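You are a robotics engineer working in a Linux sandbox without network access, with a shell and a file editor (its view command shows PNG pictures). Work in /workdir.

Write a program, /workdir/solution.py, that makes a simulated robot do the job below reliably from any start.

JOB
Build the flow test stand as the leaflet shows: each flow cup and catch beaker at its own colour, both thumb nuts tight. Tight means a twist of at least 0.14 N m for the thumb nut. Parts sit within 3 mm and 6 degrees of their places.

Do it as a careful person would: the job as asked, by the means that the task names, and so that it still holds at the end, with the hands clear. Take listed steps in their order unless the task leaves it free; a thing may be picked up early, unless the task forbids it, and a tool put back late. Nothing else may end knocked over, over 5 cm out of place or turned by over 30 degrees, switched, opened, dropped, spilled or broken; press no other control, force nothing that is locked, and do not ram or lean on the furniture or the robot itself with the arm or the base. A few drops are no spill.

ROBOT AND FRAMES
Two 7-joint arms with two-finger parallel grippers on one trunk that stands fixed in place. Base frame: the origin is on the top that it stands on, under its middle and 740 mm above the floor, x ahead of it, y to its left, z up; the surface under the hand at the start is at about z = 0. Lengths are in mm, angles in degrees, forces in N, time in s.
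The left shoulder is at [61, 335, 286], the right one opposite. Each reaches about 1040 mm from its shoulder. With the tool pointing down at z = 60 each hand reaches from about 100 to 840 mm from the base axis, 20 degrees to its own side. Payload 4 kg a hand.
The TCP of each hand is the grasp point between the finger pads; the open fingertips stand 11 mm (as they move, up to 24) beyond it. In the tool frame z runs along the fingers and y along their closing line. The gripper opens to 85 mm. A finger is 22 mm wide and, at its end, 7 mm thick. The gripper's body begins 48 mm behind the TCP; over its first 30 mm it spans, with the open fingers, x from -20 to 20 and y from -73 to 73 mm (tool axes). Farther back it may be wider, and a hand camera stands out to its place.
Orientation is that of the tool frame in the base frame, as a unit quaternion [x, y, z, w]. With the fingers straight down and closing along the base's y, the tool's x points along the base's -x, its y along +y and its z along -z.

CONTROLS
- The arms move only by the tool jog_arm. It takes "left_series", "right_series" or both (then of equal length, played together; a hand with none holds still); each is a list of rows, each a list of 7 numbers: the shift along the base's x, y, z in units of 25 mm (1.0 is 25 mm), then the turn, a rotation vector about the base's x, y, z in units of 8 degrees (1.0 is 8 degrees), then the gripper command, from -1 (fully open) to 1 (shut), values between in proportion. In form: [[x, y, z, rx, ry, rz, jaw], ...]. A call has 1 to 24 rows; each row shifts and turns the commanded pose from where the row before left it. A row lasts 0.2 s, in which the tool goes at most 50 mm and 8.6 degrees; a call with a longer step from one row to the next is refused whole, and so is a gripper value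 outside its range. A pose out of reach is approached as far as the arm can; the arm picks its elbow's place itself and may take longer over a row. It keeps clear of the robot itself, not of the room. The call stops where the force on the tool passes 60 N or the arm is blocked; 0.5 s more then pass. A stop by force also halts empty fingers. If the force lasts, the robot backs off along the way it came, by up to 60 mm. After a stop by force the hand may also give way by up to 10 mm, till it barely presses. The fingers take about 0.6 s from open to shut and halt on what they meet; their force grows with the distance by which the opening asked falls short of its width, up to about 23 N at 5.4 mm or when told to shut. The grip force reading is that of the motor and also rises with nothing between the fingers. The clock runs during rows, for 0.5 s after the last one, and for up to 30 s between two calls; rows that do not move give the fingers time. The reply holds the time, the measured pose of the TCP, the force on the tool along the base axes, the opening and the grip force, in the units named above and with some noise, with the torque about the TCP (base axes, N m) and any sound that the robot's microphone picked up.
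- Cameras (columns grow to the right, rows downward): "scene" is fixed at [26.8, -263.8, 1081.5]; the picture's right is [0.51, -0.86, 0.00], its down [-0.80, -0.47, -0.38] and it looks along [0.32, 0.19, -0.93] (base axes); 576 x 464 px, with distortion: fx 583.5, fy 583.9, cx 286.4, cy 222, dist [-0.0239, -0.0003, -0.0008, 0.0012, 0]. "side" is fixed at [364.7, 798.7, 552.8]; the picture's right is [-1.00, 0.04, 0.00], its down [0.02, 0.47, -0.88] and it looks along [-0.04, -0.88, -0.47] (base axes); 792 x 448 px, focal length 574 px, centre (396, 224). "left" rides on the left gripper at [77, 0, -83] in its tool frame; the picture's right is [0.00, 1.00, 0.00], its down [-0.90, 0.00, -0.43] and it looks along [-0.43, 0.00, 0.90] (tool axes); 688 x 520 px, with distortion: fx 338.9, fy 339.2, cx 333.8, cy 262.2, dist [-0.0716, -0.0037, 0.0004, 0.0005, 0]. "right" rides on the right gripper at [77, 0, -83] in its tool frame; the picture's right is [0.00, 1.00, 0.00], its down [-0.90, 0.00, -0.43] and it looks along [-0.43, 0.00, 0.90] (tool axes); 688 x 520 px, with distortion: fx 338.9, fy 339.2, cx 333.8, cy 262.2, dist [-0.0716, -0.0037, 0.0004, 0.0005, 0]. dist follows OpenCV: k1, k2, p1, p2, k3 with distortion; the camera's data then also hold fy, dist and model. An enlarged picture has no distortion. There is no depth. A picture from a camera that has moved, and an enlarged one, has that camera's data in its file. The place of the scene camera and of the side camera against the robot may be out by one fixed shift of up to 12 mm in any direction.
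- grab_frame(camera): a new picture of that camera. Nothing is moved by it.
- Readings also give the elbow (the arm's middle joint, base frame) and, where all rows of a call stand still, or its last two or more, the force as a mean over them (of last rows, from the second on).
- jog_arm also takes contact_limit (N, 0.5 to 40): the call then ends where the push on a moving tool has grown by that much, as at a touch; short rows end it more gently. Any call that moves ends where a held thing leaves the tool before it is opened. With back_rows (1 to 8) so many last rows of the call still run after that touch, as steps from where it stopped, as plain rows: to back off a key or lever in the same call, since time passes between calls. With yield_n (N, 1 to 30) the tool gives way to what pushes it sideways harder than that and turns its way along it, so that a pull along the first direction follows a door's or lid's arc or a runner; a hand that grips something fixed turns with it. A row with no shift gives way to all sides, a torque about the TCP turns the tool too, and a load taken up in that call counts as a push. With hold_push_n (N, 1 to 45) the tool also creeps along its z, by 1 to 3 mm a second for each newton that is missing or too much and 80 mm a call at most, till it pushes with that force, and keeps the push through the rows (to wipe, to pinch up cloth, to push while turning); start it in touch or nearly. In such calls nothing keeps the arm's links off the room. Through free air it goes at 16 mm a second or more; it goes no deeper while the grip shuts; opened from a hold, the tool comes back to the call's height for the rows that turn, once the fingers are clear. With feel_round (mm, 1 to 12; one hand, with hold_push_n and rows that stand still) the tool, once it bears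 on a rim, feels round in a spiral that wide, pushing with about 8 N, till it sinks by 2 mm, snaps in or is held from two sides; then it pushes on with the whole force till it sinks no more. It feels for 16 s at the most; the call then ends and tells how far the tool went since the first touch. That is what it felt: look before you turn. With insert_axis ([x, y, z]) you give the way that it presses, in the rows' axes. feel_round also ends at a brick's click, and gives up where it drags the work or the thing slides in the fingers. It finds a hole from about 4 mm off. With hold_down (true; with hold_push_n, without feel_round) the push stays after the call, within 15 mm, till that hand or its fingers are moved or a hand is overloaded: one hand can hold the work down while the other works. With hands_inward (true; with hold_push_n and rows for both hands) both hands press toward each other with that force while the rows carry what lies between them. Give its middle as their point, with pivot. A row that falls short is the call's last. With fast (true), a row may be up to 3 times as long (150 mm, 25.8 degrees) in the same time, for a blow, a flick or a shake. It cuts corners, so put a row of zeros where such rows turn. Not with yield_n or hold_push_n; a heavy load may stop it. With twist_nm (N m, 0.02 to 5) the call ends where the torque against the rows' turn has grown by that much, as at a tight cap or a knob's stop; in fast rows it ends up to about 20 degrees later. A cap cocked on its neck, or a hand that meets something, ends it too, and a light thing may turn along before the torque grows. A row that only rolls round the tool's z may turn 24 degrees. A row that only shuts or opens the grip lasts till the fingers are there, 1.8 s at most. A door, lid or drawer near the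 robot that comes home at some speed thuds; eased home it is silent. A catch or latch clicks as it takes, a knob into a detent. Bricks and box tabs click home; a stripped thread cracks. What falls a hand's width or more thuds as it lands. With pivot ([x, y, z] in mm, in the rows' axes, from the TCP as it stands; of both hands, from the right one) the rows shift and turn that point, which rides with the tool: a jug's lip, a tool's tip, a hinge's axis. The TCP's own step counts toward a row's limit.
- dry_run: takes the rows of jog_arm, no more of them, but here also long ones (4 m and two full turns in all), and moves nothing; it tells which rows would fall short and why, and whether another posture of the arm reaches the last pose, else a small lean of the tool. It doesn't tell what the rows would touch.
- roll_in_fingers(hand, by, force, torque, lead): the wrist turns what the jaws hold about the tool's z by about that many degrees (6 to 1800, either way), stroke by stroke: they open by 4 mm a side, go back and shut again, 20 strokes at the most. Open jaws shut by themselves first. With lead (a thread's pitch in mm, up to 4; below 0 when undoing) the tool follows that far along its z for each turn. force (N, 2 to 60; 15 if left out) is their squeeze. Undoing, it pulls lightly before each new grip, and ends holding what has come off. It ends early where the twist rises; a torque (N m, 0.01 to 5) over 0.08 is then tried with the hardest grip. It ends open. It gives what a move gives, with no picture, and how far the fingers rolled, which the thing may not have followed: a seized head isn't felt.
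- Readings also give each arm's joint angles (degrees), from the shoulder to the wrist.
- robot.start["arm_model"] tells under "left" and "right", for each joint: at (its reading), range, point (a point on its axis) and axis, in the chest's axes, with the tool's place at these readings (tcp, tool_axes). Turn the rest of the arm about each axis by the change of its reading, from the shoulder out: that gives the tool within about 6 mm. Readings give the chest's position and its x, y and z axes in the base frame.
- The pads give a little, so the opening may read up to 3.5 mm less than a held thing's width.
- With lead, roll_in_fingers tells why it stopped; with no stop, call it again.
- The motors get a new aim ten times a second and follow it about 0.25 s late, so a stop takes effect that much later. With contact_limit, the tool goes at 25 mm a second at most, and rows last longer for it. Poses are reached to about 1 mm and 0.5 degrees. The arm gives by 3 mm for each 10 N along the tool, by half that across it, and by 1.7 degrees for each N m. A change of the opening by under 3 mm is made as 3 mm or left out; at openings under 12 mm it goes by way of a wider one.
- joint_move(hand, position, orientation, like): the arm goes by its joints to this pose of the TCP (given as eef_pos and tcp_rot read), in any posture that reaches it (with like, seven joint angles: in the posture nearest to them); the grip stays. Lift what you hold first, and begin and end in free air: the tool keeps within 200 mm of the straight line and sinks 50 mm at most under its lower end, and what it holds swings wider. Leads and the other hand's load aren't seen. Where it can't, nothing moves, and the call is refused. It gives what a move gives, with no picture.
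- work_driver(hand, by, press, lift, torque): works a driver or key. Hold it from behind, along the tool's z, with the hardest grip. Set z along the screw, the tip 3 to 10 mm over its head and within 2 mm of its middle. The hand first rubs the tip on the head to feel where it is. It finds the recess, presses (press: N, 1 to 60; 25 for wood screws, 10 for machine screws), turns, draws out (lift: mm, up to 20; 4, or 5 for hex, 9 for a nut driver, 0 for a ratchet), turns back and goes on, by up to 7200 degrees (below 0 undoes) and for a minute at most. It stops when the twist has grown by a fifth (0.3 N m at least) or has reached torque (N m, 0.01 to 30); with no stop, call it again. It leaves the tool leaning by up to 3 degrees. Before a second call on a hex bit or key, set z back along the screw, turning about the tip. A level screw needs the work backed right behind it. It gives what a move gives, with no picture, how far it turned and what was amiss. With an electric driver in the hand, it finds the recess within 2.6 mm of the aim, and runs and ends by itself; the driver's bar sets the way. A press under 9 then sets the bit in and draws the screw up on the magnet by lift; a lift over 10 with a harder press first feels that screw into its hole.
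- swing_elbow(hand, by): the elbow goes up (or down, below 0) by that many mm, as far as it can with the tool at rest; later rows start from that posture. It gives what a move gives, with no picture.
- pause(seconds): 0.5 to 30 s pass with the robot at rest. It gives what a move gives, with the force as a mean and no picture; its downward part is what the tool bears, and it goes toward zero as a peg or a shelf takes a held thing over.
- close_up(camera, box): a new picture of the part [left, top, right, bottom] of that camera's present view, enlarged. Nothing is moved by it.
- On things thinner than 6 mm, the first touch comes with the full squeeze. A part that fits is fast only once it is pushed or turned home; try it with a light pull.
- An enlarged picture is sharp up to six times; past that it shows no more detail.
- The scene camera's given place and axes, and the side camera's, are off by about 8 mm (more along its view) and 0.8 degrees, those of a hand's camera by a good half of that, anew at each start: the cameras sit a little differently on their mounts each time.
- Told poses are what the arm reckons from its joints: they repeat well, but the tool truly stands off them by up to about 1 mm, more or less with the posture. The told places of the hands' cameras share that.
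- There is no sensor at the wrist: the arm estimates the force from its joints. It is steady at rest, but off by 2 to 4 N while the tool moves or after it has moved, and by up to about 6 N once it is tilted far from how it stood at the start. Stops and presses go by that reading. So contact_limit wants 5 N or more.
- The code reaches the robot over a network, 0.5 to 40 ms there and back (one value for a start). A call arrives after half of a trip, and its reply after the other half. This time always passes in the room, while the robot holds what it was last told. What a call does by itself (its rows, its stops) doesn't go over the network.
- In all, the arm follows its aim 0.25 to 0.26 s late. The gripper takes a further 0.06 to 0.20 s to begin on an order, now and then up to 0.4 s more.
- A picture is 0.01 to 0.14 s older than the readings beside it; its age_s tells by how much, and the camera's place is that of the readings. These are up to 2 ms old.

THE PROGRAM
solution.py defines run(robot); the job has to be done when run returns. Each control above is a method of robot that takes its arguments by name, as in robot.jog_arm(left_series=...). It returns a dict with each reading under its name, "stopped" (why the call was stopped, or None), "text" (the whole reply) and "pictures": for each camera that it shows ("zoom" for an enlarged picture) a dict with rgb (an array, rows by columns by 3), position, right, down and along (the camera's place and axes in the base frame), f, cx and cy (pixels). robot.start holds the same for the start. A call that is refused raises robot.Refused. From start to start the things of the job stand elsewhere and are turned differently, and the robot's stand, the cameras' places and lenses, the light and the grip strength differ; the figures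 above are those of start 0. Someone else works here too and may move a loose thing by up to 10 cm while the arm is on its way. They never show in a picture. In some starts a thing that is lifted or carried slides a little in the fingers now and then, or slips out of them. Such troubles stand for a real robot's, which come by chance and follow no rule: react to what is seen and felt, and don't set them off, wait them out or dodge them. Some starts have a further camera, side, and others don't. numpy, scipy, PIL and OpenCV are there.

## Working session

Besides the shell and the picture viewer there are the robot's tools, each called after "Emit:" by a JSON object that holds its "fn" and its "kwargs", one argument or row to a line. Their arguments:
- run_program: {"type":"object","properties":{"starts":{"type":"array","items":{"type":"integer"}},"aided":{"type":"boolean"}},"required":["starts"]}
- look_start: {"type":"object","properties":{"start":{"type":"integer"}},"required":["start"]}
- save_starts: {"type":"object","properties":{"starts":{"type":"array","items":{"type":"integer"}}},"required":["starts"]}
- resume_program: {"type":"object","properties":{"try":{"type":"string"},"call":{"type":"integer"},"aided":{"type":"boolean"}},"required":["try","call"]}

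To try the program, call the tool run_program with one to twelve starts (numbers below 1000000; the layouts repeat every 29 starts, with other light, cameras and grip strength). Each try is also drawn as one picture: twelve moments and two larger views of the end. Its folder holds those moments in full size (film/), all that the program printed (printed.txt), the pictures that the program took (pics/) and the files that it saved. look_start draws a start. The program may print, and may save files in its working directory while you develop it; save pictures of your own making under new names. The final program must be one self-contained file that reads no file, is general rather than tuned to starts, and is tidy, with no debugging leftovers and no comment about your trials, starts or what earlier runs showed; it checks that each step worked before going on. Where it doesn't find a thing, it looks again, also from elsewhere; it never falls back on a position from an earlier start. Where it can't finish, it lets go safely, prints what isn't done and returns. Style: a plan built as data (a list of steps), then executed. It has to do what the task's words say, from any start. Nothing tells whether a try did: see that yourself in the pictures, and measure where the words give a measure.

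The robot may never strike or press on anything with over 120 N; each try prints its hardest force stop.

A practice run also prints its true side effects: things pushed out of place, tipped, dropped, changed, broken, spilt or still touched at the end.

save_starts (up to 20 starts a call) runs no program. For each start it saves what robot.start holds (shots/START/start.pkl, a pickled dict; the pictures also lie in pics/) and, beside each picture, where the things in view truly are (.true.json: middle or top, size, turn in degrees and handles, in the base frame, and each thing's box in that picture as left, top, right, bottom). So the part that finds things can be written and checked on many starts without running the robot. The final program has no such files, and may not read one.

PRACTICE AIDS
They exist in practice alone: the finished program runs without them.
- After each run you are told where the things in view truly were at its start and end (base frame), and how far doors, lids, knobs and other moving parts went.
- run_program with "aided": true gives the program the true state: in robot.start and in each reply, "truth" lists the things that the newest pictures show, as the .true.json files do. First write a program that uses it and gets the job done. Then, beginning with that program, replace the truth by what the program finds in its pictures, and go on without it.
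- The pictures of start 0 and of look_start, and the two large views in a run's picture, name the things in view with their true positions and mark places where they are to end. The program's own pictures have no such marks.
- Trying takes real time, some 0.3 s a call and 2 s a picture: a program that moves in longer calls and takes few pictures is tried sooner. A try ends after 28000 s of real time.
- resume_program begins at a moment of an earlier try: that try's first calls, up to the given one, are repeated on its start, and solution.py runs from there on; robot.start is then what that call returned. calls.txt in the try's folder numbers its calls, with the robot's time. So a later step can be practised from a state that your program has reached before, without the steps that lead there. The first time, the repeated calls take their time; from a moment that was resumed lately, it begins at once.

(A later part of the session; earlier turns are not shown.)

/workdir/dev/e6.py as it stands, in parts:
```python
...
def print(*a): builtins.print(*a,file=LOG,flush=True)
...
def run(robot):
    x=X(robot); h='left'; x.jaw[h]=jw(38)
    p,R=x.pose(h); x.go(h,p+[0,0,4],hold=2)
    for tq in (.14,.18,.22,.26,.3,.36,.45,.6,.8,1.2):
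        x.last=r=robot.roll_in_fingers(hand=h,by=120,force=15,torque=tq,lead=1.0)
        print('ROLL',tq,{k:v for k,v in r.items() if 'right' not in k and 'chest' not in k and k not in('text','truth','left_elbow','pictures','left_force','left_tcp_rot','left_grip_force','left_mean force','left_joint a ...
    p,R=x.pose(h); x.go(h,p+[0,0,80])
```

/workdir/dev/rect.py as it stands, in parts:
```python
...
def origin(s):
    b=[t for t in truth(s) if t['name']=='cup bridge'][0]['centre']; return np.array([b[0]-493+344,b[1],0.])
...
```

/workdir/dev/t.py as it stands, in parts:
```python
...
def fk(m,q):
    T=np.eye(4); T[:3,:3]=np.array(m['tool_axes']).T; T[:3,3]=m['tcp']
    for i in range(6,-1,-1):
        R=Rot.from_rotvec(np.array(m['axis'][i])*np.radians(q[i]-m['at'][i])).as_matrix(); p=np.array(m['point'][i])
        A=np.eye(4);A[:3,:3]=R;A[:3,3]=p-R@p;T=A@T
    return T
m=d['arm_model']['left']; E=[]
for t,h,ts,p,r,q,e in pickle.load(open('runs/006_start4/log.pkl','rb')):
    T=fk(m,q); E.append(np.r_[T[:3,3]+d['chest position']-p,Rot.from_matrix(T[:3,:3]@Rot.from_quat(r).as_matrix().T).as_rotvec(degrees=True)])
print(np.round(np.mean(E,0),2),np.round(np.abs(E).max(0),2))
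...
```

View /workdir/m0.png

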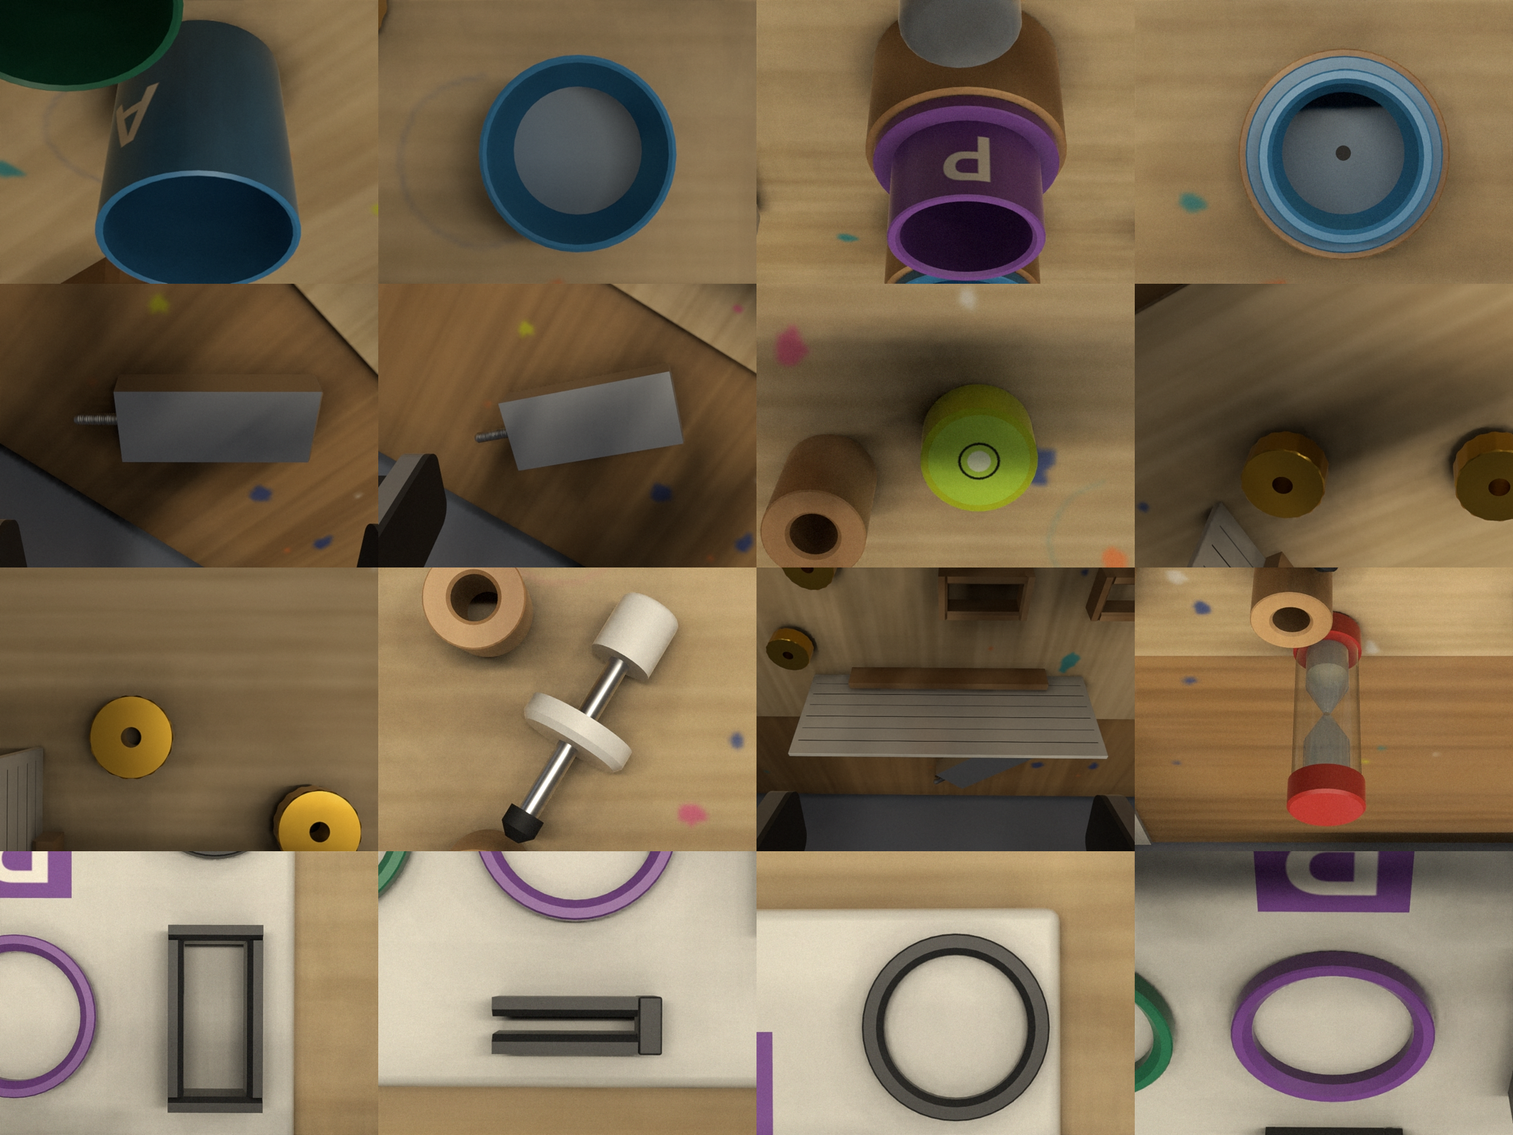

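```bash
mkdir -p /workdir/src && cd /workdir
cat > src/a_geometry.py <<'E'
"""Builds the flow test stand from its loose parts.

Every part and fixture is modelled as a few boxes and turned solids. The same models serve to find
the parts in the pictures of the hand cameras and to keep the arms clear of everything. PLAN lists
the steps of the leaflet; run() works through it and checks each step before it begins the next.
Lengths are in mm and angles in degrees. A pose is a 4 x 4 matrix in the robot's base frame.
"""
from collections import namedtuple
from dataclasses import dataclass, field
from functools import lru_cache
from itertools import product

import cv2
import numpy as np
from scipy import ndimage
from scipy.optimize import least_squares
from scipy.spatial.transform import Rotation


# ---------------------------------------------------------------------------------------------
# Poses and solids
# ---------------------------------------------------------------------------------------------

X, Y, Z = np.eye(3)


def frame(rotation=np.eye(3), position=(0, 0, 0)):
    """Poses from rotations and positions; both broadcast."""
    rotation, position = np.asarray(rotation, float), np.asarray(position, float)
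    pose = np.zeros(np.broadcast_shapes(rotation.shape[:-2], position.shape[:-1]) + (4, 4))
    pose[..., :3, :3], pose[..., :3, 3], pose[..., 3, 3] = rotation, position, 1
    return pose


def shift(offset):
    return frame(position=offset)


def turn(axis, degrees):
    """Poses that turn about a unit axis through the origin; both broadcast."""
    skew = np.cross(np.eye(3), np.asarray(axis, float)[..., None, :])
    angle = np.radians(np.asarray(degrees, float))[..., None, None]
    return frame(np.eye(3) + np.sin(angle) * skew + (1 - np.cos(angle)) * skew @ skew)


def inverse(pose):
    back = np.swapaxes(pose[..., :3, :3], -1, -2)
    return frame(back, -(back @ pose[..., :3, 3:])[..., 0])


def apply(pose, points):
    """Points (n x 3) carried by a pose, or by each pose of a stack."""
    return points @ np.swapaxes(pose[..., :3, :3], -1, -2) + pose[..., None, :3, 3]


def displaced(pose, motion):
    """The pose shifted by motion[:3] and turned about its own origin by the rotation vector motion[3:]."""
    return frame(Rotation.from_rotvec(motion[3:], degrees=True).as_matrix() @ pose[:3, :3], pose[:3, 3] + motion[:3])


def motion_between(start, end):
    """The motion with which displaced() takes one pose to another."""
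    turned = Rotation.from_matrix(end[:3, :3] @ start[:3, :3].T).as_rotvec(degrees=True)
    return np.concatenate([end[:3, 3] - start[:3, 3], turned])


def norm(vectors):
    return np.sqrt(np.einsum("...i,...i->...", vectors, vectors))


def unit(vectors):
    return vectors / np.maximum(norm(vectors), 1e-9)[..., None]


def angle_between(a, b):
    return np.degrees(np.arccos(np.clip(np.sum(unit(a) * unit(b), -1), -1, 1)))


def spread(low, high, step):
    """Evenly spaced values from low to high, at most a step apart."""
    return np.linspace(low, high, int(np.ceil(abs(high - low) / step - 1e-6)) + 1)


def middles(low, high, step):
    """The middles of equal pieces from low to high, each at most a step long."""
    ends = spread(low, high, step)
    return (ends[1:] + ends[:-1]) / 2 if len(ends) > 1 else ends


def grid(*values):
    return np.stack(np.meshgrid(*values, indexing="ij"), -1).reshape(-1, len(values))


class Box:
    """A box, given by its ranges in x, y and z."""

    def __init__(self, x, y, z):
        self.low, self.high = np.sort(np.array([x, y, z], float)).T
        self.corners = grid(*zip(self.low, self.high))

    def distance(self, points):
        beyond = np.maximum(self.low - points, points - self.high)
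        deepest = np.maximum(np.maximum(beyond[..., 0], beyond[..., 1]), beyond[..., 2])
        return norm(np.maximum(beyond, 0)) + np.minimum(deepest, 0)

    def skin(self, step):
        points = grid(*(spread(low, high, step) for low, high in zip(self.low, self.high)))
        return points[self.distance(points) > -1e-6]

    def spheres(self):
        """Rows of centre and radius that fill the box."""
        radius = min(self.high - self.low) / 2
        centres = grid(*(spread(low + radius, high - radius, 1.5 * radius) for low, high in zip(self.low, self.high)))
        return np.vstack([np.insert(centres, 3, radius, 1), np.insert(self.corners, 3, 0, 1)])

    def outline(self, eye, step):
        """Points on the edges of the faces that look toward the eye, and the edges' directions."""
        points, tangents = [np.empty((0, 3))], [np.empty((0, 3))]
        for axis in np.flatnonzero(self.high - self.low > 2):
            others = [i for i in range(3) if i != axis]
            for corner in np.unique(self.corners[self.corners[:, axis] == self.low[axis]], axis=0):
                facing = [eye[i] < corner[i] == self.low[i] or eye[i] > corner[i] == self.high[i] for i in others]
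                if any(facing):
                    along = middles(0, self.high[axis] - self.low[axis], step)
                    points.append(corner + np.outer(along, np.eye(3)[axis]))
                    tangents.append(np.tile(np.eye(3)[axis], (len(along), 1)))
        return np.vstack(points), np.vstack(tangents)


class Lathe:
    """A solid turned about an upright axis; its section is a polygon of (radius, z), anticlockwise."""

    CELL, BORDER = 0.25, 6

    def __init__(self, section, at=(0, 0)):
        self.section, self.at = np.array(section, float), np.array([*at, 0.0])
        (_, bottom), (radius, top) = self.section.min(0), self.section.max(0)
        self.corners = Box((-radius, radius), (-radius, radius), (bottom, top)).corners + self.at
        self.origin = np.array([0, bottom - self.BORDER])
        self.extent = np.array([radius + self.BORDER, top + self.BORDER]) - self.origin
        filled = np.zeros(np.rint(self.extent[::-1] / self.CELL).astype(int) + 1, np.uint8)
        cv2.fillPoly(filled, [np.rint((self.section - self.origin) / self.CELL).astype(np.int32)], 1)
        inside = np.maximum(ndimage.distance_transform_edt(filled) - 1, 0)
        self.distances = (ndimage.distance_transform_edt(1 - filled) - inside) * self.CELL

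    def distance(self, points):
        radius = np.hypot(points[..., 0] - self.at[0], points[..., 1] - self.at[1])
        height = points[..., 2] - self.origin[1]
        column, row = np.minimum(radius, self.extent[0]), np.clip(height, 0, self.extent[1])
        known = self.distances[(row / self.CELL + 0.5).astype(int), (column / self.CELL + 0.5).astype(int)]
        return known + np.hypot(radius - column, height - row)

    def _points(self, radius, height, angle):
        return np.stack(np.broadcast_arrays(radius * np.cos(angle), radius * np.sin(angle), height), -1) + self.at

    def _sides(self):
        return zip(self.section, np.roll(self.section, -1, 0))

    def skin(self, step):
        rings = [a + (b - a) * share for a, b in self._sides() if max(a[0], b[0]) > 0
                 for share in spread(0, 1, step / max(norm(b - a), 1e-6))[:-1]]
        return np.vstack([self._points(r, z, middles(0, 2 * np.pi, min(1.6, step / max(r, 1)))) for r, z in rings])

    def outline(self, eye, step):
        """Points on the circular edges and on the silhouette from the eye, and their directions."""
        points, tangents = [np.empty((0, 3))], [np.empty((0, 3))]
        eye = eye - self.at
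        for (r0, z0), (r1, z1) in self._sides():
            if r0 > 1:
                angle = middles(0, 2 * np.pi, step / r0)
                points.append(self._points(r0, z0, angle))
                tangents.append(np.stack([-np.sin(angle), np.cos(angle), 0 * angle], -1))
            if z1 - z0 > 2:
                cosine = (r0 + (eye[2] - z0) * (r1 - r0) / (z1 - z0)) / max(np.hypot(eye[0], eye[1]), 1e-6)
                for side in (-1, 1) if abs(cosine) < 0.98 else ():
                    angle = np.arctan2(eye[1], eye[0]) + side * np.arccos(cosine)
                    start, end = self._points(r0, z0, angle), self._points(r1, z1, angle)
                    share = middles(0, 1, step / norm(end - start))
                    points.append(start + np.outer(share, end - start))
                    tangents.append(np.tile(unit(end - start), (len(share), 1)))
        return np.vstack(points), np.vstack(tangents)


def tube(inner, outer, bottom, top, at=(0, 0)):
    return Lathe([(inner, bottom), (outer, bottom), (outer, top), (inner, top)], at)


def circle(radius, z, at=(0, 0)):
    return Lathe([(radius, z)], at)


class Shape:
    """A union of solids. Its lines are further edges that can be seen on it but take up no room."""

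    def __init__(self, *solids, lines=()):
        self.solids, self.lines = solids, tuple(lines)
        corners = np.vstack([solid.corners for solid in solids])
        self.bounds = Box(*zip(corners.min(0), corners.max(0)))

    def distance(self, points):
        return np.min([solid.distance(points) for solid in self.solids], 0)

    @lru_cache(None)
    def skin(self, step):
        return np.vstack([solid.skin(step) for solid in self.solids])

    def outline(self, eye, step):
        """The edge points that the shape itself does not hide from the eye, and their directions."""
        edges = [part.outline(eye, step) for part in self.solids + self.lines]
        points, tangents = (np.vstack(column) for column in zip(*edges))
        rays = points[:, None] + unit(eye - points)[:, None] * np.arange(1.2, 60, 1.2)[:, None]
        seen = self.distance(rays).min(1) > -0.2
        return points[seen], tangents[seen]


@dataclass(eq=False)
class Thing:
    shape: Shape
    pose: np.ndarray
    name: str = ""

    @property
    def position(self):
        return self.pose[:3, 3]


def clearance(things, points, radii=0.0, horizon=40.0):
    """How far each point (or sphere) is from the nearest thing, counted up to the horizon."""
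    flat = points.reshape(-1, 3)
    radii = np.broadcast_to(radii, points.shape[:-1]).ravel()
    gaps = np.full(len(flat), horizon)
    if len(flat):
        lows, highs = (np.ascontiguousarray((flat + sign * (radii + horizon)[:, None]).T) for sign in (-1, 1))
        lowest, highest = lows.min(1), highs.max(1)
    for thing in things if len(flat) else ():
        corners = apply(thing.pose, thing.shape.bounds.corners)
        low, high = corners.min(0), corners.max(0)
        if (low < highest).all() and (high > lowest).all():
            near = np.flatnonzero(((lows < high[:, None]) & (highs > low[:, None])).all(0))
            local = apply(inverse(thing.pose), flat[near])
            gaps[near] = np.minimum(gaps[near], thing.shape.distance(local) - radii[near])
    return gaps.reshape(points.shape[:-1])
E
cat > src/c_arm.py <<'E'


# ---------------------------------------------------------------------------------------------
# The robot's body
# ---------------------------------------------------------------------------------------------

FULL_OPENING = 85.0
JOINT_MARGIN = 7.0
POLE = Thing(Shape(tube(0, 55, 0, 1100), Box((0, 85), (-45, 45), (0, 150)), Box((-200, 700), (-500, 500), (980, 1500))),
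             frame())


def fingertip(opening):
    """How far the fingertips stand beyond the TCP; they swing forward as they close."""
    return 24.3 - 57.15 + np.sqrt(57.15 ** 2 - (opening / 2 - 4.9) ** 2)


@lru_cache(None)
def gripper(opening):
    """The gripper with its camera, in the tool frame."""
    half, tip = opening / 2, fingertip(opening)
    finger = [((-11, 11), (half, half + 7), (tip - 37, tip)),
              ((-8, 8), (half + 7, half + 14), (tip - 45, tip - 6)),
              ((-14, 14), (half, half + 33), (tip - 62, tip - 43)),
              ((-19, 19), (min(half + 18, 50), max(half + 32, 70)), (tip - 95, tip - 52))]
    return Shape(*(Box(x, side * np.array(y), z) for x, y, z in finger for side in (-1, 1)),
                 Box((-20, 20), (-42, 42), (-95, -48)), Box((62, 100), (-22, 22), (-122, -84)),
                 Box((-56, -30), (-18, 18), (-127, -82)), Box((30, 85), (-45, 45), (-170, -130)))


@lru_cache(None)
def gripper_spheres(opening):
    wrist = [(0, 0, z, 42) for z in range(-125, -250, -25)]
    return np.vstack([solid.spheres() for solid in gripper(opening).solids] + wrist)


class Arm:
    """Kinematics of one arm. Postures are rows of seven joint angles."""

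    SWIVELS = (0, 20, -20, 45, -45)

    def __init__(self, start, side):
        model = start["arm_model"][side]
        chest = frame(np.transpose(start["chest axes"]), start["chest position"])
        self.limits = np.array(model["range"], float).T
        self.reference = np.array(model["at"], float)
        self.points = apply(chest, np.array(model["point"]))
        self.axes = unit(np.array(model["axis"]) @ chest[:3, :3].T)
        self.tool = chest @ frame(Rotation.from_matrix(np.transpose(model["tool_axes"])).as_matrix(), model["tcp"])
        points, axes, tool = self.forward(np.zeros(7))
        self.signs = np.sign([axes[i, 1 if i % 2 else 2] for i in range(7)])
        self.straight_tool = frame(tool[:3, :3])
        self.shoulder = np.array([*points[0, :2], points[1, 2]])
        self.upper, self.fore, self.wrist = np.diff([points[1, 2], points[3, 2], points[5, 2], tool[2, 3]])
        self.column = Thing(Shape(tube(0, 56, 0, self.shoulder[2] + 55, self.shoulder[:2])), frame())

    def forward(self, postures):
        """The joints' points and axes, and the tool's pose."""
        turns = turn(self.axes, postures - self.reference)
        turns[..., :3, 3] = self.points - (turns[..., :3, :3] @ self.points[..., None])[..., 0]
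        chain, points, axes = np.eye(4), [], []
        for i in range(7):
            chain = chain @ turns[..., i, :, :]
            points.append(chain[..., :3, :3] @ self.points[i] + chain[..., :3, 3])
            axes.append(chain[..., :3, :3] @ self.axes[i])
        return np.stack(points, -2), np.stack(axes, -2), chain @ self.tool

    def follow(self, postures, goals, rounds=6):
        """The postures next to the given ones that reach the goals, as jogging finds them; NaN where none does."""
        postures = np.array(np.broadcast_to(postures, goals.shape[:-2] + (7,)))
        for _ in range(rounds):
            points, axes, tool = self.forward(postures)
            twist = np.cross(tool[..., :3, :3], goals[..., :3, :3], axis=-2).sum(-1) / 2
            error = np.concatenate([(goals - tool)[..., :3, 3] / 300, twist], -1)
            effect = np.concatenate([np.cross(axes, tool[..., None, :3, 3] - points) / 300, axes], -1)
            system = np.swapaxes(effect, -1, -2) @ effect + 1e-4 * np.eye(6)
            step = np.degrees(effect @ np.linalg.solve(system, error[..., None]))[..., 0]
            postures += step / np.maximum(abs(step).max(-1, keepdims=True) / 20, 1)
        return np.where((norm(error) < 0.01)[..., None], postures, np.nan)

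    def rough_postures(self, goals):
        """Elbow-up postures for each goal, over the swivels and both ways of the wrist, good to a few degrees."""
        goals = goals[..., None, :, :]
        span = goals[..., :3, 3] - self.wrist * goals[..., :3, 2] - self.shoulder
        swivel = np.radians(self.SWIVELS)
        with np.errstate(invalid="ignore"):
            elbow = np.arccos((norm(span) ** 2 - self.upper ** 2 - self.fore ** 2) / (2 * self.upper * self.fore))
            ahead, aside = (self.fore * np.sin(elbow) * part(swivel) for part in (np.cos, np.sin))
            radial = np.sqrt(span[..., 0] ** 2 + span[..., 1] ** 2 - aside ** 2)
        lean = np.arctan2(radial, span[..., 2]) - np.arctan2(ahead, self.upper + self.fore * np.cos(elbow))
        heading = np.arctan2(span[..., 1], span[..., 0]) - np.arctan2(aside, radial)
        arm = np.degrees(np.broadcast_arrays(heading, lean, swivel, elbow))
        forearm = turn(Z, arm[0]) @ turn(Y, arm[1]) @ turn(Z, arm[2]) @ turn(Y, arm[3])
        rest = inverse(forearm) @ goals @ self.straight_tool.T
        wrist = np.degrees([np.arctan2(rest[..., 1, 2], rest[..., 0, 2]), np.arccos(np.clip(rest[..., 2, 2], -1, 1)),
                            np.arctan2(rest[..., 2, 1], -rest[..., 2, 0])])
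        flipped = [wrist[0] + 180, -wrist[1], wrist[2] + 180]
        angles = np.concatenate([np.stack([*arm, *way], -1) for way in (wrist, flipped)], -2)
        return (angles * self.signs + 180) % 360 - 180

    def margin(self, postures):
        """How far postures are from the joints' limits and from a stretched elbow or wrist."""
        room = np.minimum(postures - self.limits[0], self.limits[1] - postures).min(-1)
        return np.nan_to_num(np.minimum(room, abs(postures[..., [3, 5]]).min(-1) - 8), nan=-180)

    def link_spheres(self, postures):
        """Centres and radii of spheres along the upper arm, the forearm and the wrist."""
        points, _, tool = self.forward(postures)
        stations = [points[..., 1, :], points[..., 3, :], points[..., 5, :], tool[..., :3, 3] - 250 * tool[..., :3, 2]]
        links = [(0, np.linspace(0.4, 1, 7), 56), (1, np.linspace(0.12, 1, 8), 52), (2, [0.5, 1], 46)]
        centres = [stations[i] + (stations[i + 1] - stations[i]) * share for i, shares, _ in links for share in shares]
        return np.stack(centres, -2), np.array([radius for _, shares, radius in links for _ in shares], float)
E
cat > dev/t1.py <<'E'
import pickle,time,sys
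exec(open('src/a_geometry.py').read()+open('src/c_arm.py').read())
np.set_printoptions(precision=1,suppress=True,linewidth=170)
for s in (0,5,14):
    d=pickle.load(open(f'shots/{s}/start.pkl','rb'))
    for h in('left','right'):
        a=Arm(d,h); p,ax,t=a.forward(np.zeros(7))
        print(s,h,a.signs,a.upper,a.fore,a.wrist,a.shoulder,t[:3,3],t[:3,0])
        T=frame(Rotation.from_quat(d[h+'_tcp_rot']).as_matrix(),d[h+'_eef_pos'])
        t0=time.time(); q=a.rough_postures(T); f=a.follow(q,np.broadcast_to(T,(10,4,4)),4)
        if s==0: print(np.c_[q,f,a.margin(f)])
G=shift(np.random.rand(600,3)*300+[200,-300,50])@turn(Y,180)
t0=time.time(); q=a.rough_postures(G); print(time.time()-t0); f=a.follow(q[:,0],G,4); print(time.time()-t0,np.isfinite(f).all(1).mean())
print(len(gripper_spheres(40)))
E
python3 dev/t1.py
```

```text
0 left [-1.  1.  1.  1.  1.  1.  1.] 420.78148927198885 314.32671495543434 309.5007109413664 [ 59.8 330.1 285.7] [  59.7  328.8 1330.3] [-1. -0.  0.]
[[  26.5   31.7    0.    67.8   -0.1   80.6  153.5   26.3   31.7   -0.    67.8   -0.1   80.5  153.7   21.3]
 [  37.3   32.8   20.    67.8  -10.8   81.3  161.4   37.3   32.2   20.    68.4  -10.7   81.3  161.6   13.4]
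 [  15.7   32.8  -20.    67.8   10.7   81.3  145.6   15.7   33.3  -19.9   67.3   10.9   81.3  145.8   29.2]
 [  49.2   37.1   45.    67.8  -25.4   84.7  171.8   49.9   35.9   45.3   69.   -24.8   84.7  171.9    3.1]
 [   3.7   37.1  -45.    67.8   25.3   84.7  135.2    4.3   38.3  -44.6   66.7   25.9   84.6  135.3   32.4]
 [  26.5   31.7    0.    67.8  179.9  -80.6  -26.5   26.4   31.8   -0.    67.8  179.9  -80.6  -26.4   -4.9]
 [  37.3   32.8   20.    67.8  169.2  -81.3  -18.6   37.4   32.2   20.    68.3  169.3  -81.3  -18.5    5.7]
 [  15.7   32.8  -20.    67.8 -169.3  -81.3  -34.4   15.8   33.3  -19.9   67.3 -169.1  -81.3  -34.3    5.9]
 [  49.2   37.1   45.    67.8  154.6  -84.7   -8.2   49.9   36.    45.3   68.9  155.2  -84.7   -8.1   19.8]
 [   3.7   37.1  -45.    67.8 -154.7  -84.7  -44.8    4.4   38.3  -44.6   66.7 -154.1  -84.6  -44.8   20.9]]
0 right [ 1.  1. -1.  1. -1.  1. -1.] 420.785104155959 314.40433396694755 309.5001660443677 [  60.  -329.9  285.7] [  60.1 -328.4 1330.4] [-1. -0.  0.]
[[   0.3    9.2    0.    94.    -0.    76.8  179.7    0.2    9.2    0.1   94.    -0.    76.8  179.9   -4.9]
 [ -16.4    9.7  -20.    94.     3.4   76.9  175.9  -16.4   10.3  -19.9   93.4    3.6   76.9  176.    -1. ]
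 [  17.     9.7   20.    94.    -3.4   76.9 -176.5   17.     9.1   20.1   94.5   -3.2   76.9 -176.4   -1.4]
 [ -36.1   12.1  -45.    94.     8.7   77.5  169.9  -35.5   13.5  -44.7   92.9    9.7   77.6  169.5    5.5]
 [  36.8   12.1   45.    94.    -8.7   77.6 -170.5   37.3   10.6   45.2   95.1   -7.7   77.5 -171.     4. ]
 [   0.3    9.2    0.    94.   180.   -76.8   -0.3    0.3    9.2    0.1   94.   180.   -76.8   -0.2   -5. ]
 [ -16.4    9.7  -20.    94.  -176.6  -76.9   -4.1  -16.3   10.2  -19.9   93.5 -176.4  -76.9   -4.1   -1.4]
 [  17.     9.7   20.    94.   176.6  -76.9    3.5   17.     9.1   20.    94.6  176.8  -76.9    3.5   -1.8]
 [ -36.1   12.1  -45.    94.  -171.3  -77.5  -10.1  -35.5   13.5  -44.8   92.9 -170.3  -77.6  -10.6    4.7]
 [  36.8   12.1   45.    94.   171.3  -77.6    9.5   37.4   10.6   45.1   95.1  172.3  -77.5    8.9    2.7]]
5 left [-1.  1.  1.  1.  1.  1.  1.] 420.7735312514596 314.3343906613061 309.50008533874734 [ 60.  329.9 285.8] [  59.7  328.6 1330.4] [-1. -0. -0.]
5 right [ 1.  1. -1.  1. -1.  1. -1.] 420.7368000796884 314.3515495442191 309.49995990806406 [  60.  -330.1  285.8] [  59.9 -328.8 1330.4] [-1. -0.  0.]
14 left [-1.  1.  1.  1.  1.  1.  1.] 420.7975293549928 314.3280701703901 309.5001901713331 [ 60.  329.9 285.9] [  60.2  328.5 1330.5] [-1. -0.  0.]
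14 right [ 1.  1. -1.  1. -1.  1. -1.] 420.7976635956355 314.351254287086 309.5006857435344 [  60.  -330.1  285.9] [  59.9 -328.8 1330.5] [-1. -0.  0.]
0.0027074813842773438
0.00967717170715332 1.0
239
```

```bash
cd /workdir && cat > src/b_kit.py <<'E'


# ---------------------------------------------------------------------------------------------
# The kit. Places are given in the stand's frame: its origin lies on the table under the middle of
# the four rings, x points to the leaflet and y to the left. A part's frame has z up when built in.
# ---------------------------------------------------------------------------------------------

BOARD_TOP, BASE_TOP, BRIDGE_TOP = 9.0, 23.0, 123.0
STATIONS = {"purple": 87.0, "green": 29.0, "orange": -29.0, "blue": -87.0}
LEFT, RIGHT = 142.0, -142.0
SLOT_X, SQUARE_X, FRONT_RING_X = 44.8, -48.5, -64.4


def ring(inner, outer, height, at):
    top = BASE_TOP + height
    return Lathe([(inner, BASE_TOP), (outer, BASE_TOP), (outer, top), (inner + 1.8, top), (inner, top - 2.5)], at)


def socket(y):
    z = (BASE_TOP, 38)
    return ([Box((side * 20.6, side * 24.35), (y - 12.3, y + 12.3), z) for side in (-1, 1)]
            + [Box((-24.35, 24.35), (y + side * 8.25, y + side * 12.3), z) for side in (-1, 1)])


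def slot(side):
    z = (BASE_TOP, 38)
    return ([Box((SLOT_X + wall * 1.7, SLOT_X + wall * 6), (side * 70, side * 100.5), z) for wall in (-1, 1)]
            + [Box((SLOT_X - 6, SLOT_X + 6), (side * 100.5, side * 105), z)])


SLAB = Box((-90, 59.3), (-165, 165), (BOARD_TOP, BASE_TOP))
RINGS = {colour: ring(18.1, 22.85, 5, (0, y)) for colour, y in STATIONS.items()}
SQUARES = {colour: Box((SQUARE_X - 15, SQUARE_X + 15), (y - 15, y + 15), (BASE_TOP, BASE_TOP))
           for colour, y in STATIONS.items()}
BLACK_SEATS = [*socket(LEFT), *socket(RIGHT), *slot(1), *slot(-1),
               *(ring(15.15, 19.75, 6.5, (FRONT_RING_X, y)) for y in (LEFT, RIGHT))]
BASE = Shape(SLAB, *RINGS.values(), *BLACK_SEATS, lines=SQUARES.values())

TABLE = Box((-400, 400), (-600, 600), (-40, 0))
BOARD = Box((-144, 196), (-435, 435), (0, BOARD_TOP))
CUP_HOLDERS = [(x, 235.0) for x in (-89.0, -13.0, 63.0, 139.0)]
LEG_HOLDERS = [(45.0, -315.0), (135.0, -315.0)]


def furniture(stand):
    """All that stands fixed around the stand, by name."""
    def fixed(*solids, pose=frame()):
        return Thing(Shape(*solids), stand @ pose)

    return {"table": fixed(TABLE), "board": fixed(BOARD), "base": Thing(BASE, stand),
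            "leaflet": fixed(Box((0, 5), (-217, 217), (0, 316)), pose=shift((205, 0, 0)) @ turn(Y, 30)),
            "back wall": fixed(Box((400, 500), (-700, 300), (0, 1500))),
            "sill": fixed(Box((390, 600), (300, 900), (0, 100))),
            "right wall": fixed(Box((-700, 500), (-720, -615), (0, 1500))),
            "cup holders": fixed(*(tube(20, 25, BOARD_TOP, 41, at) for at in CUP_HOLDERS)),
            "plunger holders": fixed(*(tube(6, 13, BOARD_TOP, 44, (x, 315)) for x, _ in CUP_HOLDERS))}
E
cat > src/d_view.py <<'E'


# ---------------------------------------------------------------------------------------------
# Pictures
# ---------------------------------------------------------------------------------------------

TINTS = {"purple": (125, 70, 150), "green": (45, 125, 85), "orange": (215, 105, 45), "blue": (60, 125, 180),
         "white": (205, 200, 190), "black": (55, 55, 55), "wood": (190, 160, 110)}


class View:
    """A picture and its camera. The hand that carries the camera corrects its place and hides part of it."""

    def __init__(self, picture, hand=None):
        self.rgb, self.hand = picture["rgb"], hand
        axes = np.column_stack([picture["right"], picture["down"], picture["along"]])
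        self.told = frame(Rotation.from_matrix(axes).as_matrix(), picture["position"])
        self.focal = np.array([picture["f"], picture.get("fy", picture["f"])])
        self.centre = np.array([picture["cx"], picture["cy"]]) - 0.5
        self.distortion = picture.get("dist", np.zeros(5))
        self.size = np.array(self.rgb.shape[1::-1])
        self.fingers = Thing(gripper(round(hand.width)), hand.pose) if hand else None

    @property
    def pose(self):
        return self.told @ self.hand.mount if self.hand else self.told

    @property
    def eye(self):
        return self.pose[:3, 3]

    def lens(self, local):
        """The pixels of points in the camera's frame; points behind it land far outside the picture."""
        depth = np.maximum(local[..., 2], 1e-3)
        x, y = local[..., 0] / depth, local[..., 1] / depth
        k1, k2, p1, p2, k3 = (float(k) for k in self.distortion)
        r2 = np.minimum(x * x + y * y, 2.5)
        gain = 1 + r2 * (k1 + r2 * (k2 + r2 * k3)) + 2 * np.clip(p1 * y + p2 * x, -0.1, 0.1)
        return np.stack([x * gain + p2 * r2, y * gain + p1 * r2], -1) * self.focal + self.centre

    def project(self, points):
        return self.lens(apply(inverse(self.pose), points))

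    def shows(self, pixels, border=0):
        return ((pixels >= border) & (pixels <= self.size - 1 - border)).all(-1)

    def sample(self, image, pixels):
        """The image's values at a two-dimensional array of pixels."""
        pixels = np.clip(pixels, -9, 9999).astype(np.float32)
        return cv2.remap(image, pixels[..., 0], pixels[..., 1], cv2.INTER_LINEAR, borderMode=cv2.BORDER_REPLICATE)

    def covered_by(self, things, grow=2.0):
        """Which pixels the things cover, each solid grown by so many mm."""
        mask = np.zeros(self.rgb.shape[:2], np.uint8)
        for thing, solid in ((thing, solid) for thing in things for solid in thing.shape.solids):
            local = apply(inverse(self.pose) @ thing.pose, solid.skin(max(np.ptp(solid.corners, axis=0)) / 8))
            local = local[local[:, 2] > 8]
            if len(local):
                hull = cv2.convexHull(np.clip(self.lens(local), -4000, 4000).astype(np.int32))
                cv2.fillConvexPoly(mask, hull, 1)
                width = 2 * grow * self.focal[0] / max(np.median(local[:, 2]), 40)
                cv2.polylines(mask, [hull], True, 1, int(np.clip(width, 1, 200)))
        return mask.astype(bool)


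def match_stand(view):
    """The stand's pose that best explains a picture, with how well it does (1 at best)."""
    cell = 3.0
    xs, ys = np.arange(-105, 75, cell), np.arange(-180, 180, cell)
    points = grid(xs, ys, [BASE_TOP])
    template = np.tile(TINTS["wood"], (len(points), 1))
    paints = [("white", SLAB), *RINGS.items(), *SQUARES.items(), *(("black", seat) for seat in BLACK_SEATS)]
    for colour, solid in paints:
        template[solid.distance(points) < 0.5] = TINTS[colour]

    def stressed(rgb):
        level = np.log(cv2.GaussianBlur(rgb.astype(np.float32), (0, 0), 1.2) + 20)
        return level - 0.7 * level.mean(-1, keepdims=True)

    template = stressed(template.reshape(len(xs), len(ys), 3))
    us, vs = np.arange(-50, 800, cell), np.arange(-750, 750, cell)
    best = (0.0, frame())
    for yaw in range(-30, 31, 3):
        pixels = view.project(apply(turn(Z, yaw), grid(us, vs, [BASE_TOP]))).reshape(len(us), len(vs), 2)
        top_view = np.where(view.shows(pixels)[..., None], view.sample(view.rgb, pixels), TINTS["wood"])
        top_view = stressed(top_view)
        scores = cv2.matchTemplate(top_view, template, cv2.TM_CCOEFF_NORMED)
        i, j = np.unravel_index(scores.argmax(), scores.shape)
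        if scores[i, j] > best[0]:
            best = (float(scores[i, j]), turn(Z, yaw) @ shift((us[i] - xs[0], vs[j] - ys[0], 0)))
    return best
E
cat > dev/lib.py <<'E'
import pickle,time,sys,glob,json,os
from PIL import Image
for _f in sorted(glob.glob('/workdir/src/*.py')): exec(compile(open(_f).read(),_f,'exec'))
np.set_printoptions(precision=2,suppress=True,linewidth=190)
def truth(s):
    th={}
    for f in glob.glob(f'/workdir/shots/{s%29}/pics/*.true.json'):
        for t in json.load(open(f))['things']: th[(t['name'],tuple(t['centre']))]=t
    return list(th.values())
def true_stand(s):
    b=[t for t in truth(s) if t['name']=='cup bridge'][0]['centre']; return shift([b[0]-145,b[1],0.])
E
cat > dev/t2.py <<'E'
exec(open('dev/lib.py').read())
for s in range(29):
    d=pickle.load(open(f'shots/{s}/start.pkl','rb')); out=[]; t0=time.time()
    for c,p in d['pictures'].items():
        sc,T=match_stand(View(p)); out.append(f"{c} {sc:.2f} {np.round(motion_between(true_stand(s),T)[[0,1,5]]).astype(int)}")
    print(s,' | '.join(out),round(time.time()-t0,1))
E
python3 dev/t2.py
```

```text
0 scene 0.80 [-5  0  0] | right 0.71 [-2  0  0] | left 0.28 [ 97 339   3] | side 0.48 [ 7 -9  0] 2.1
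1 scene 0.81 [9 7 0] | right 0.30 [ 0 -2  0] | left 0.51 [ 0 -5  0] | side 0.29 [ 22 -27   3] 2.0
2 scene 0.80 [ -3 -17   0] | right 0.45 [0 7 0] | left 0.26 [282  55   0] | side 0.42 [ -9 -29   0] 1.9
3 scene 0.81 [ 4 -1  0] | right 0.74 [ 7 -1  0] | left 0.68 [-2  2  0] | side 0.49 [-11 -25   0] 2.0
4 scene 0.79 [  4 -12   0] | right 0.58 [-2  6  0] | left 0.72 [-2  3  0] | side 0.43 [ 16 -48   0] 2.0
5 scene 0.78 [-11  -2   0] | right 0.60 [ 1 -2  0] | left 0.27 [123 305 -12] | side 0.30 [-26 -11   0] 2.0
6 scene 0.82 [ 7 -3  0] | right 0.57 [ 1 12  0] | left 0.77 [4 9 0] | side 0.35 [ 10 -36   0] 2.0
7 scene 0.77 [  3 -14   0] | right 0.61 [3 1 0] | left 0.60 [ 3 10  0] | side 0.32 [-157  277   21] 2.0
8 scene 0.78 [16 -1  0] | right 0.72 [ 4 -1  0] | left 0.74 [-5  8  0] | side 0.48 [ 19 -28   0] 2.1
9 scene 0.82 [-18 -15   0] | right 0.25 [0 3 0] | left 0.46 [ 0 -6  0] | side 0.42 [ -3 -48   0] 2.2
10 scene 0.81 [ 1 -1  0] | right 0.74 [4 2 0] | left 0.73 [-2 -4  0] | side 0.48 [ 13 -34   0] 2.0
11 scene 0.71 [ -5 -27   0] | right 0.67 [7 6 0] | left 0.65 [ 1 -9  0] | side 0.38 [ 22 -51   0] 2.1
12 scene 0.73 [ 6 -8  0] | right 0.75 [3 4 0] | left 0.63 [ 9 16  0] | side 0.48 [-9  1  0] 2.1
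13 scene 0.78 [ 4 -4  0] | right 0.62 [ 1 -1  0] | left 0.58 [ 1 -1  0] | side 0.46 [-11 -43   0] 2.0
14 scene 0.47 [ 7 14  0] | right 0.73 [1 2 0] | left 0.29 [10  2  0] | side 0.31 [-132  -12   18] 2.0
15 scene 0.83 [-11 -28   0] | right 0.41 [23  4  6] | left 0.43 [ 1 -7  0] | side 0.32 [-182  309   24] 2.1
16 scene 0.61 [ 19 -10   0] | right 0.67 [10  2  0] | left 0.41 [-2  2  0] | side 0.38 [  7 -55   0] 2.1
17 scene 0.81 [ 1 -4  0] | right 0.63 [7 5 0] | left 0.22 [124 305  -6] | side 0.47 [  1 -28   0] 2.1
18 scene 0.82 [15 -2  0] | right 0.55 [3 4 0] | left 0.24 [132 315  -9] | side 0.41 [ -6 -23   0] 2.1
19 scene 0.63 [13  2  0] | right 0.62 [7 5 0] | left 0.33 [-8  5  0] | side 0.29 [-256  234   30] 2.1
20 scene 0.77 [-14  -5   0] | right 0.75 [ 7 -5  0] | left 0.75 [4 1 0] | side 0.41 [ 10 -11   0] 2.1
21 scene 0.83 [ 21 -11   0] | right 0.61 [9 1 0] | left 0.26 [120 310  -6] | side 0.51 [ -6 -11   0] 2.1
22 scene 0.81 [-8 18  0] | right 0.70 [1 6 0] | left 0.72 [4 9 0] | side 0.49 [  4 -18   0] 2.1
23 scene 0.79 [16 -9  0] | right 0.45 [15 -2  3] | left 0.23 [ 52 382  21] | side 0.42 [  4 -12   0] 2.1
24 scene 0.80 [7 2 0] | right 0.75 [ 1 -4  0] | left 0.31 [ 4 -4  0] | side 0.48 [  4 -31   0] 2.1
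25 scene 0.76 [ 1 -1  0] | right 0.63 [ 4 -4  0] | left 0.60 [4 2 0] | side 0.51 [-14 -25   0] 2.1
26 scene 0.79 [16 11  0] | right 0.72 [ 1 -7  0] | left 0.41 [ 4 -1  0] | side 0.42 [ 13 -19   0] 2.0
27 scene 0.79 [4 7 0] | right 0.70 [-5 -2  0] | left 0.73 [1 1 0] | side 0.27 [-183  243   30] 2.0
28 scene 0.81 [ -2 -16   0] | right 0.57 [-2 -4  0] | left 0.33 [7 8 0] | side 0.47 [  4 -31   0] 2.0
```

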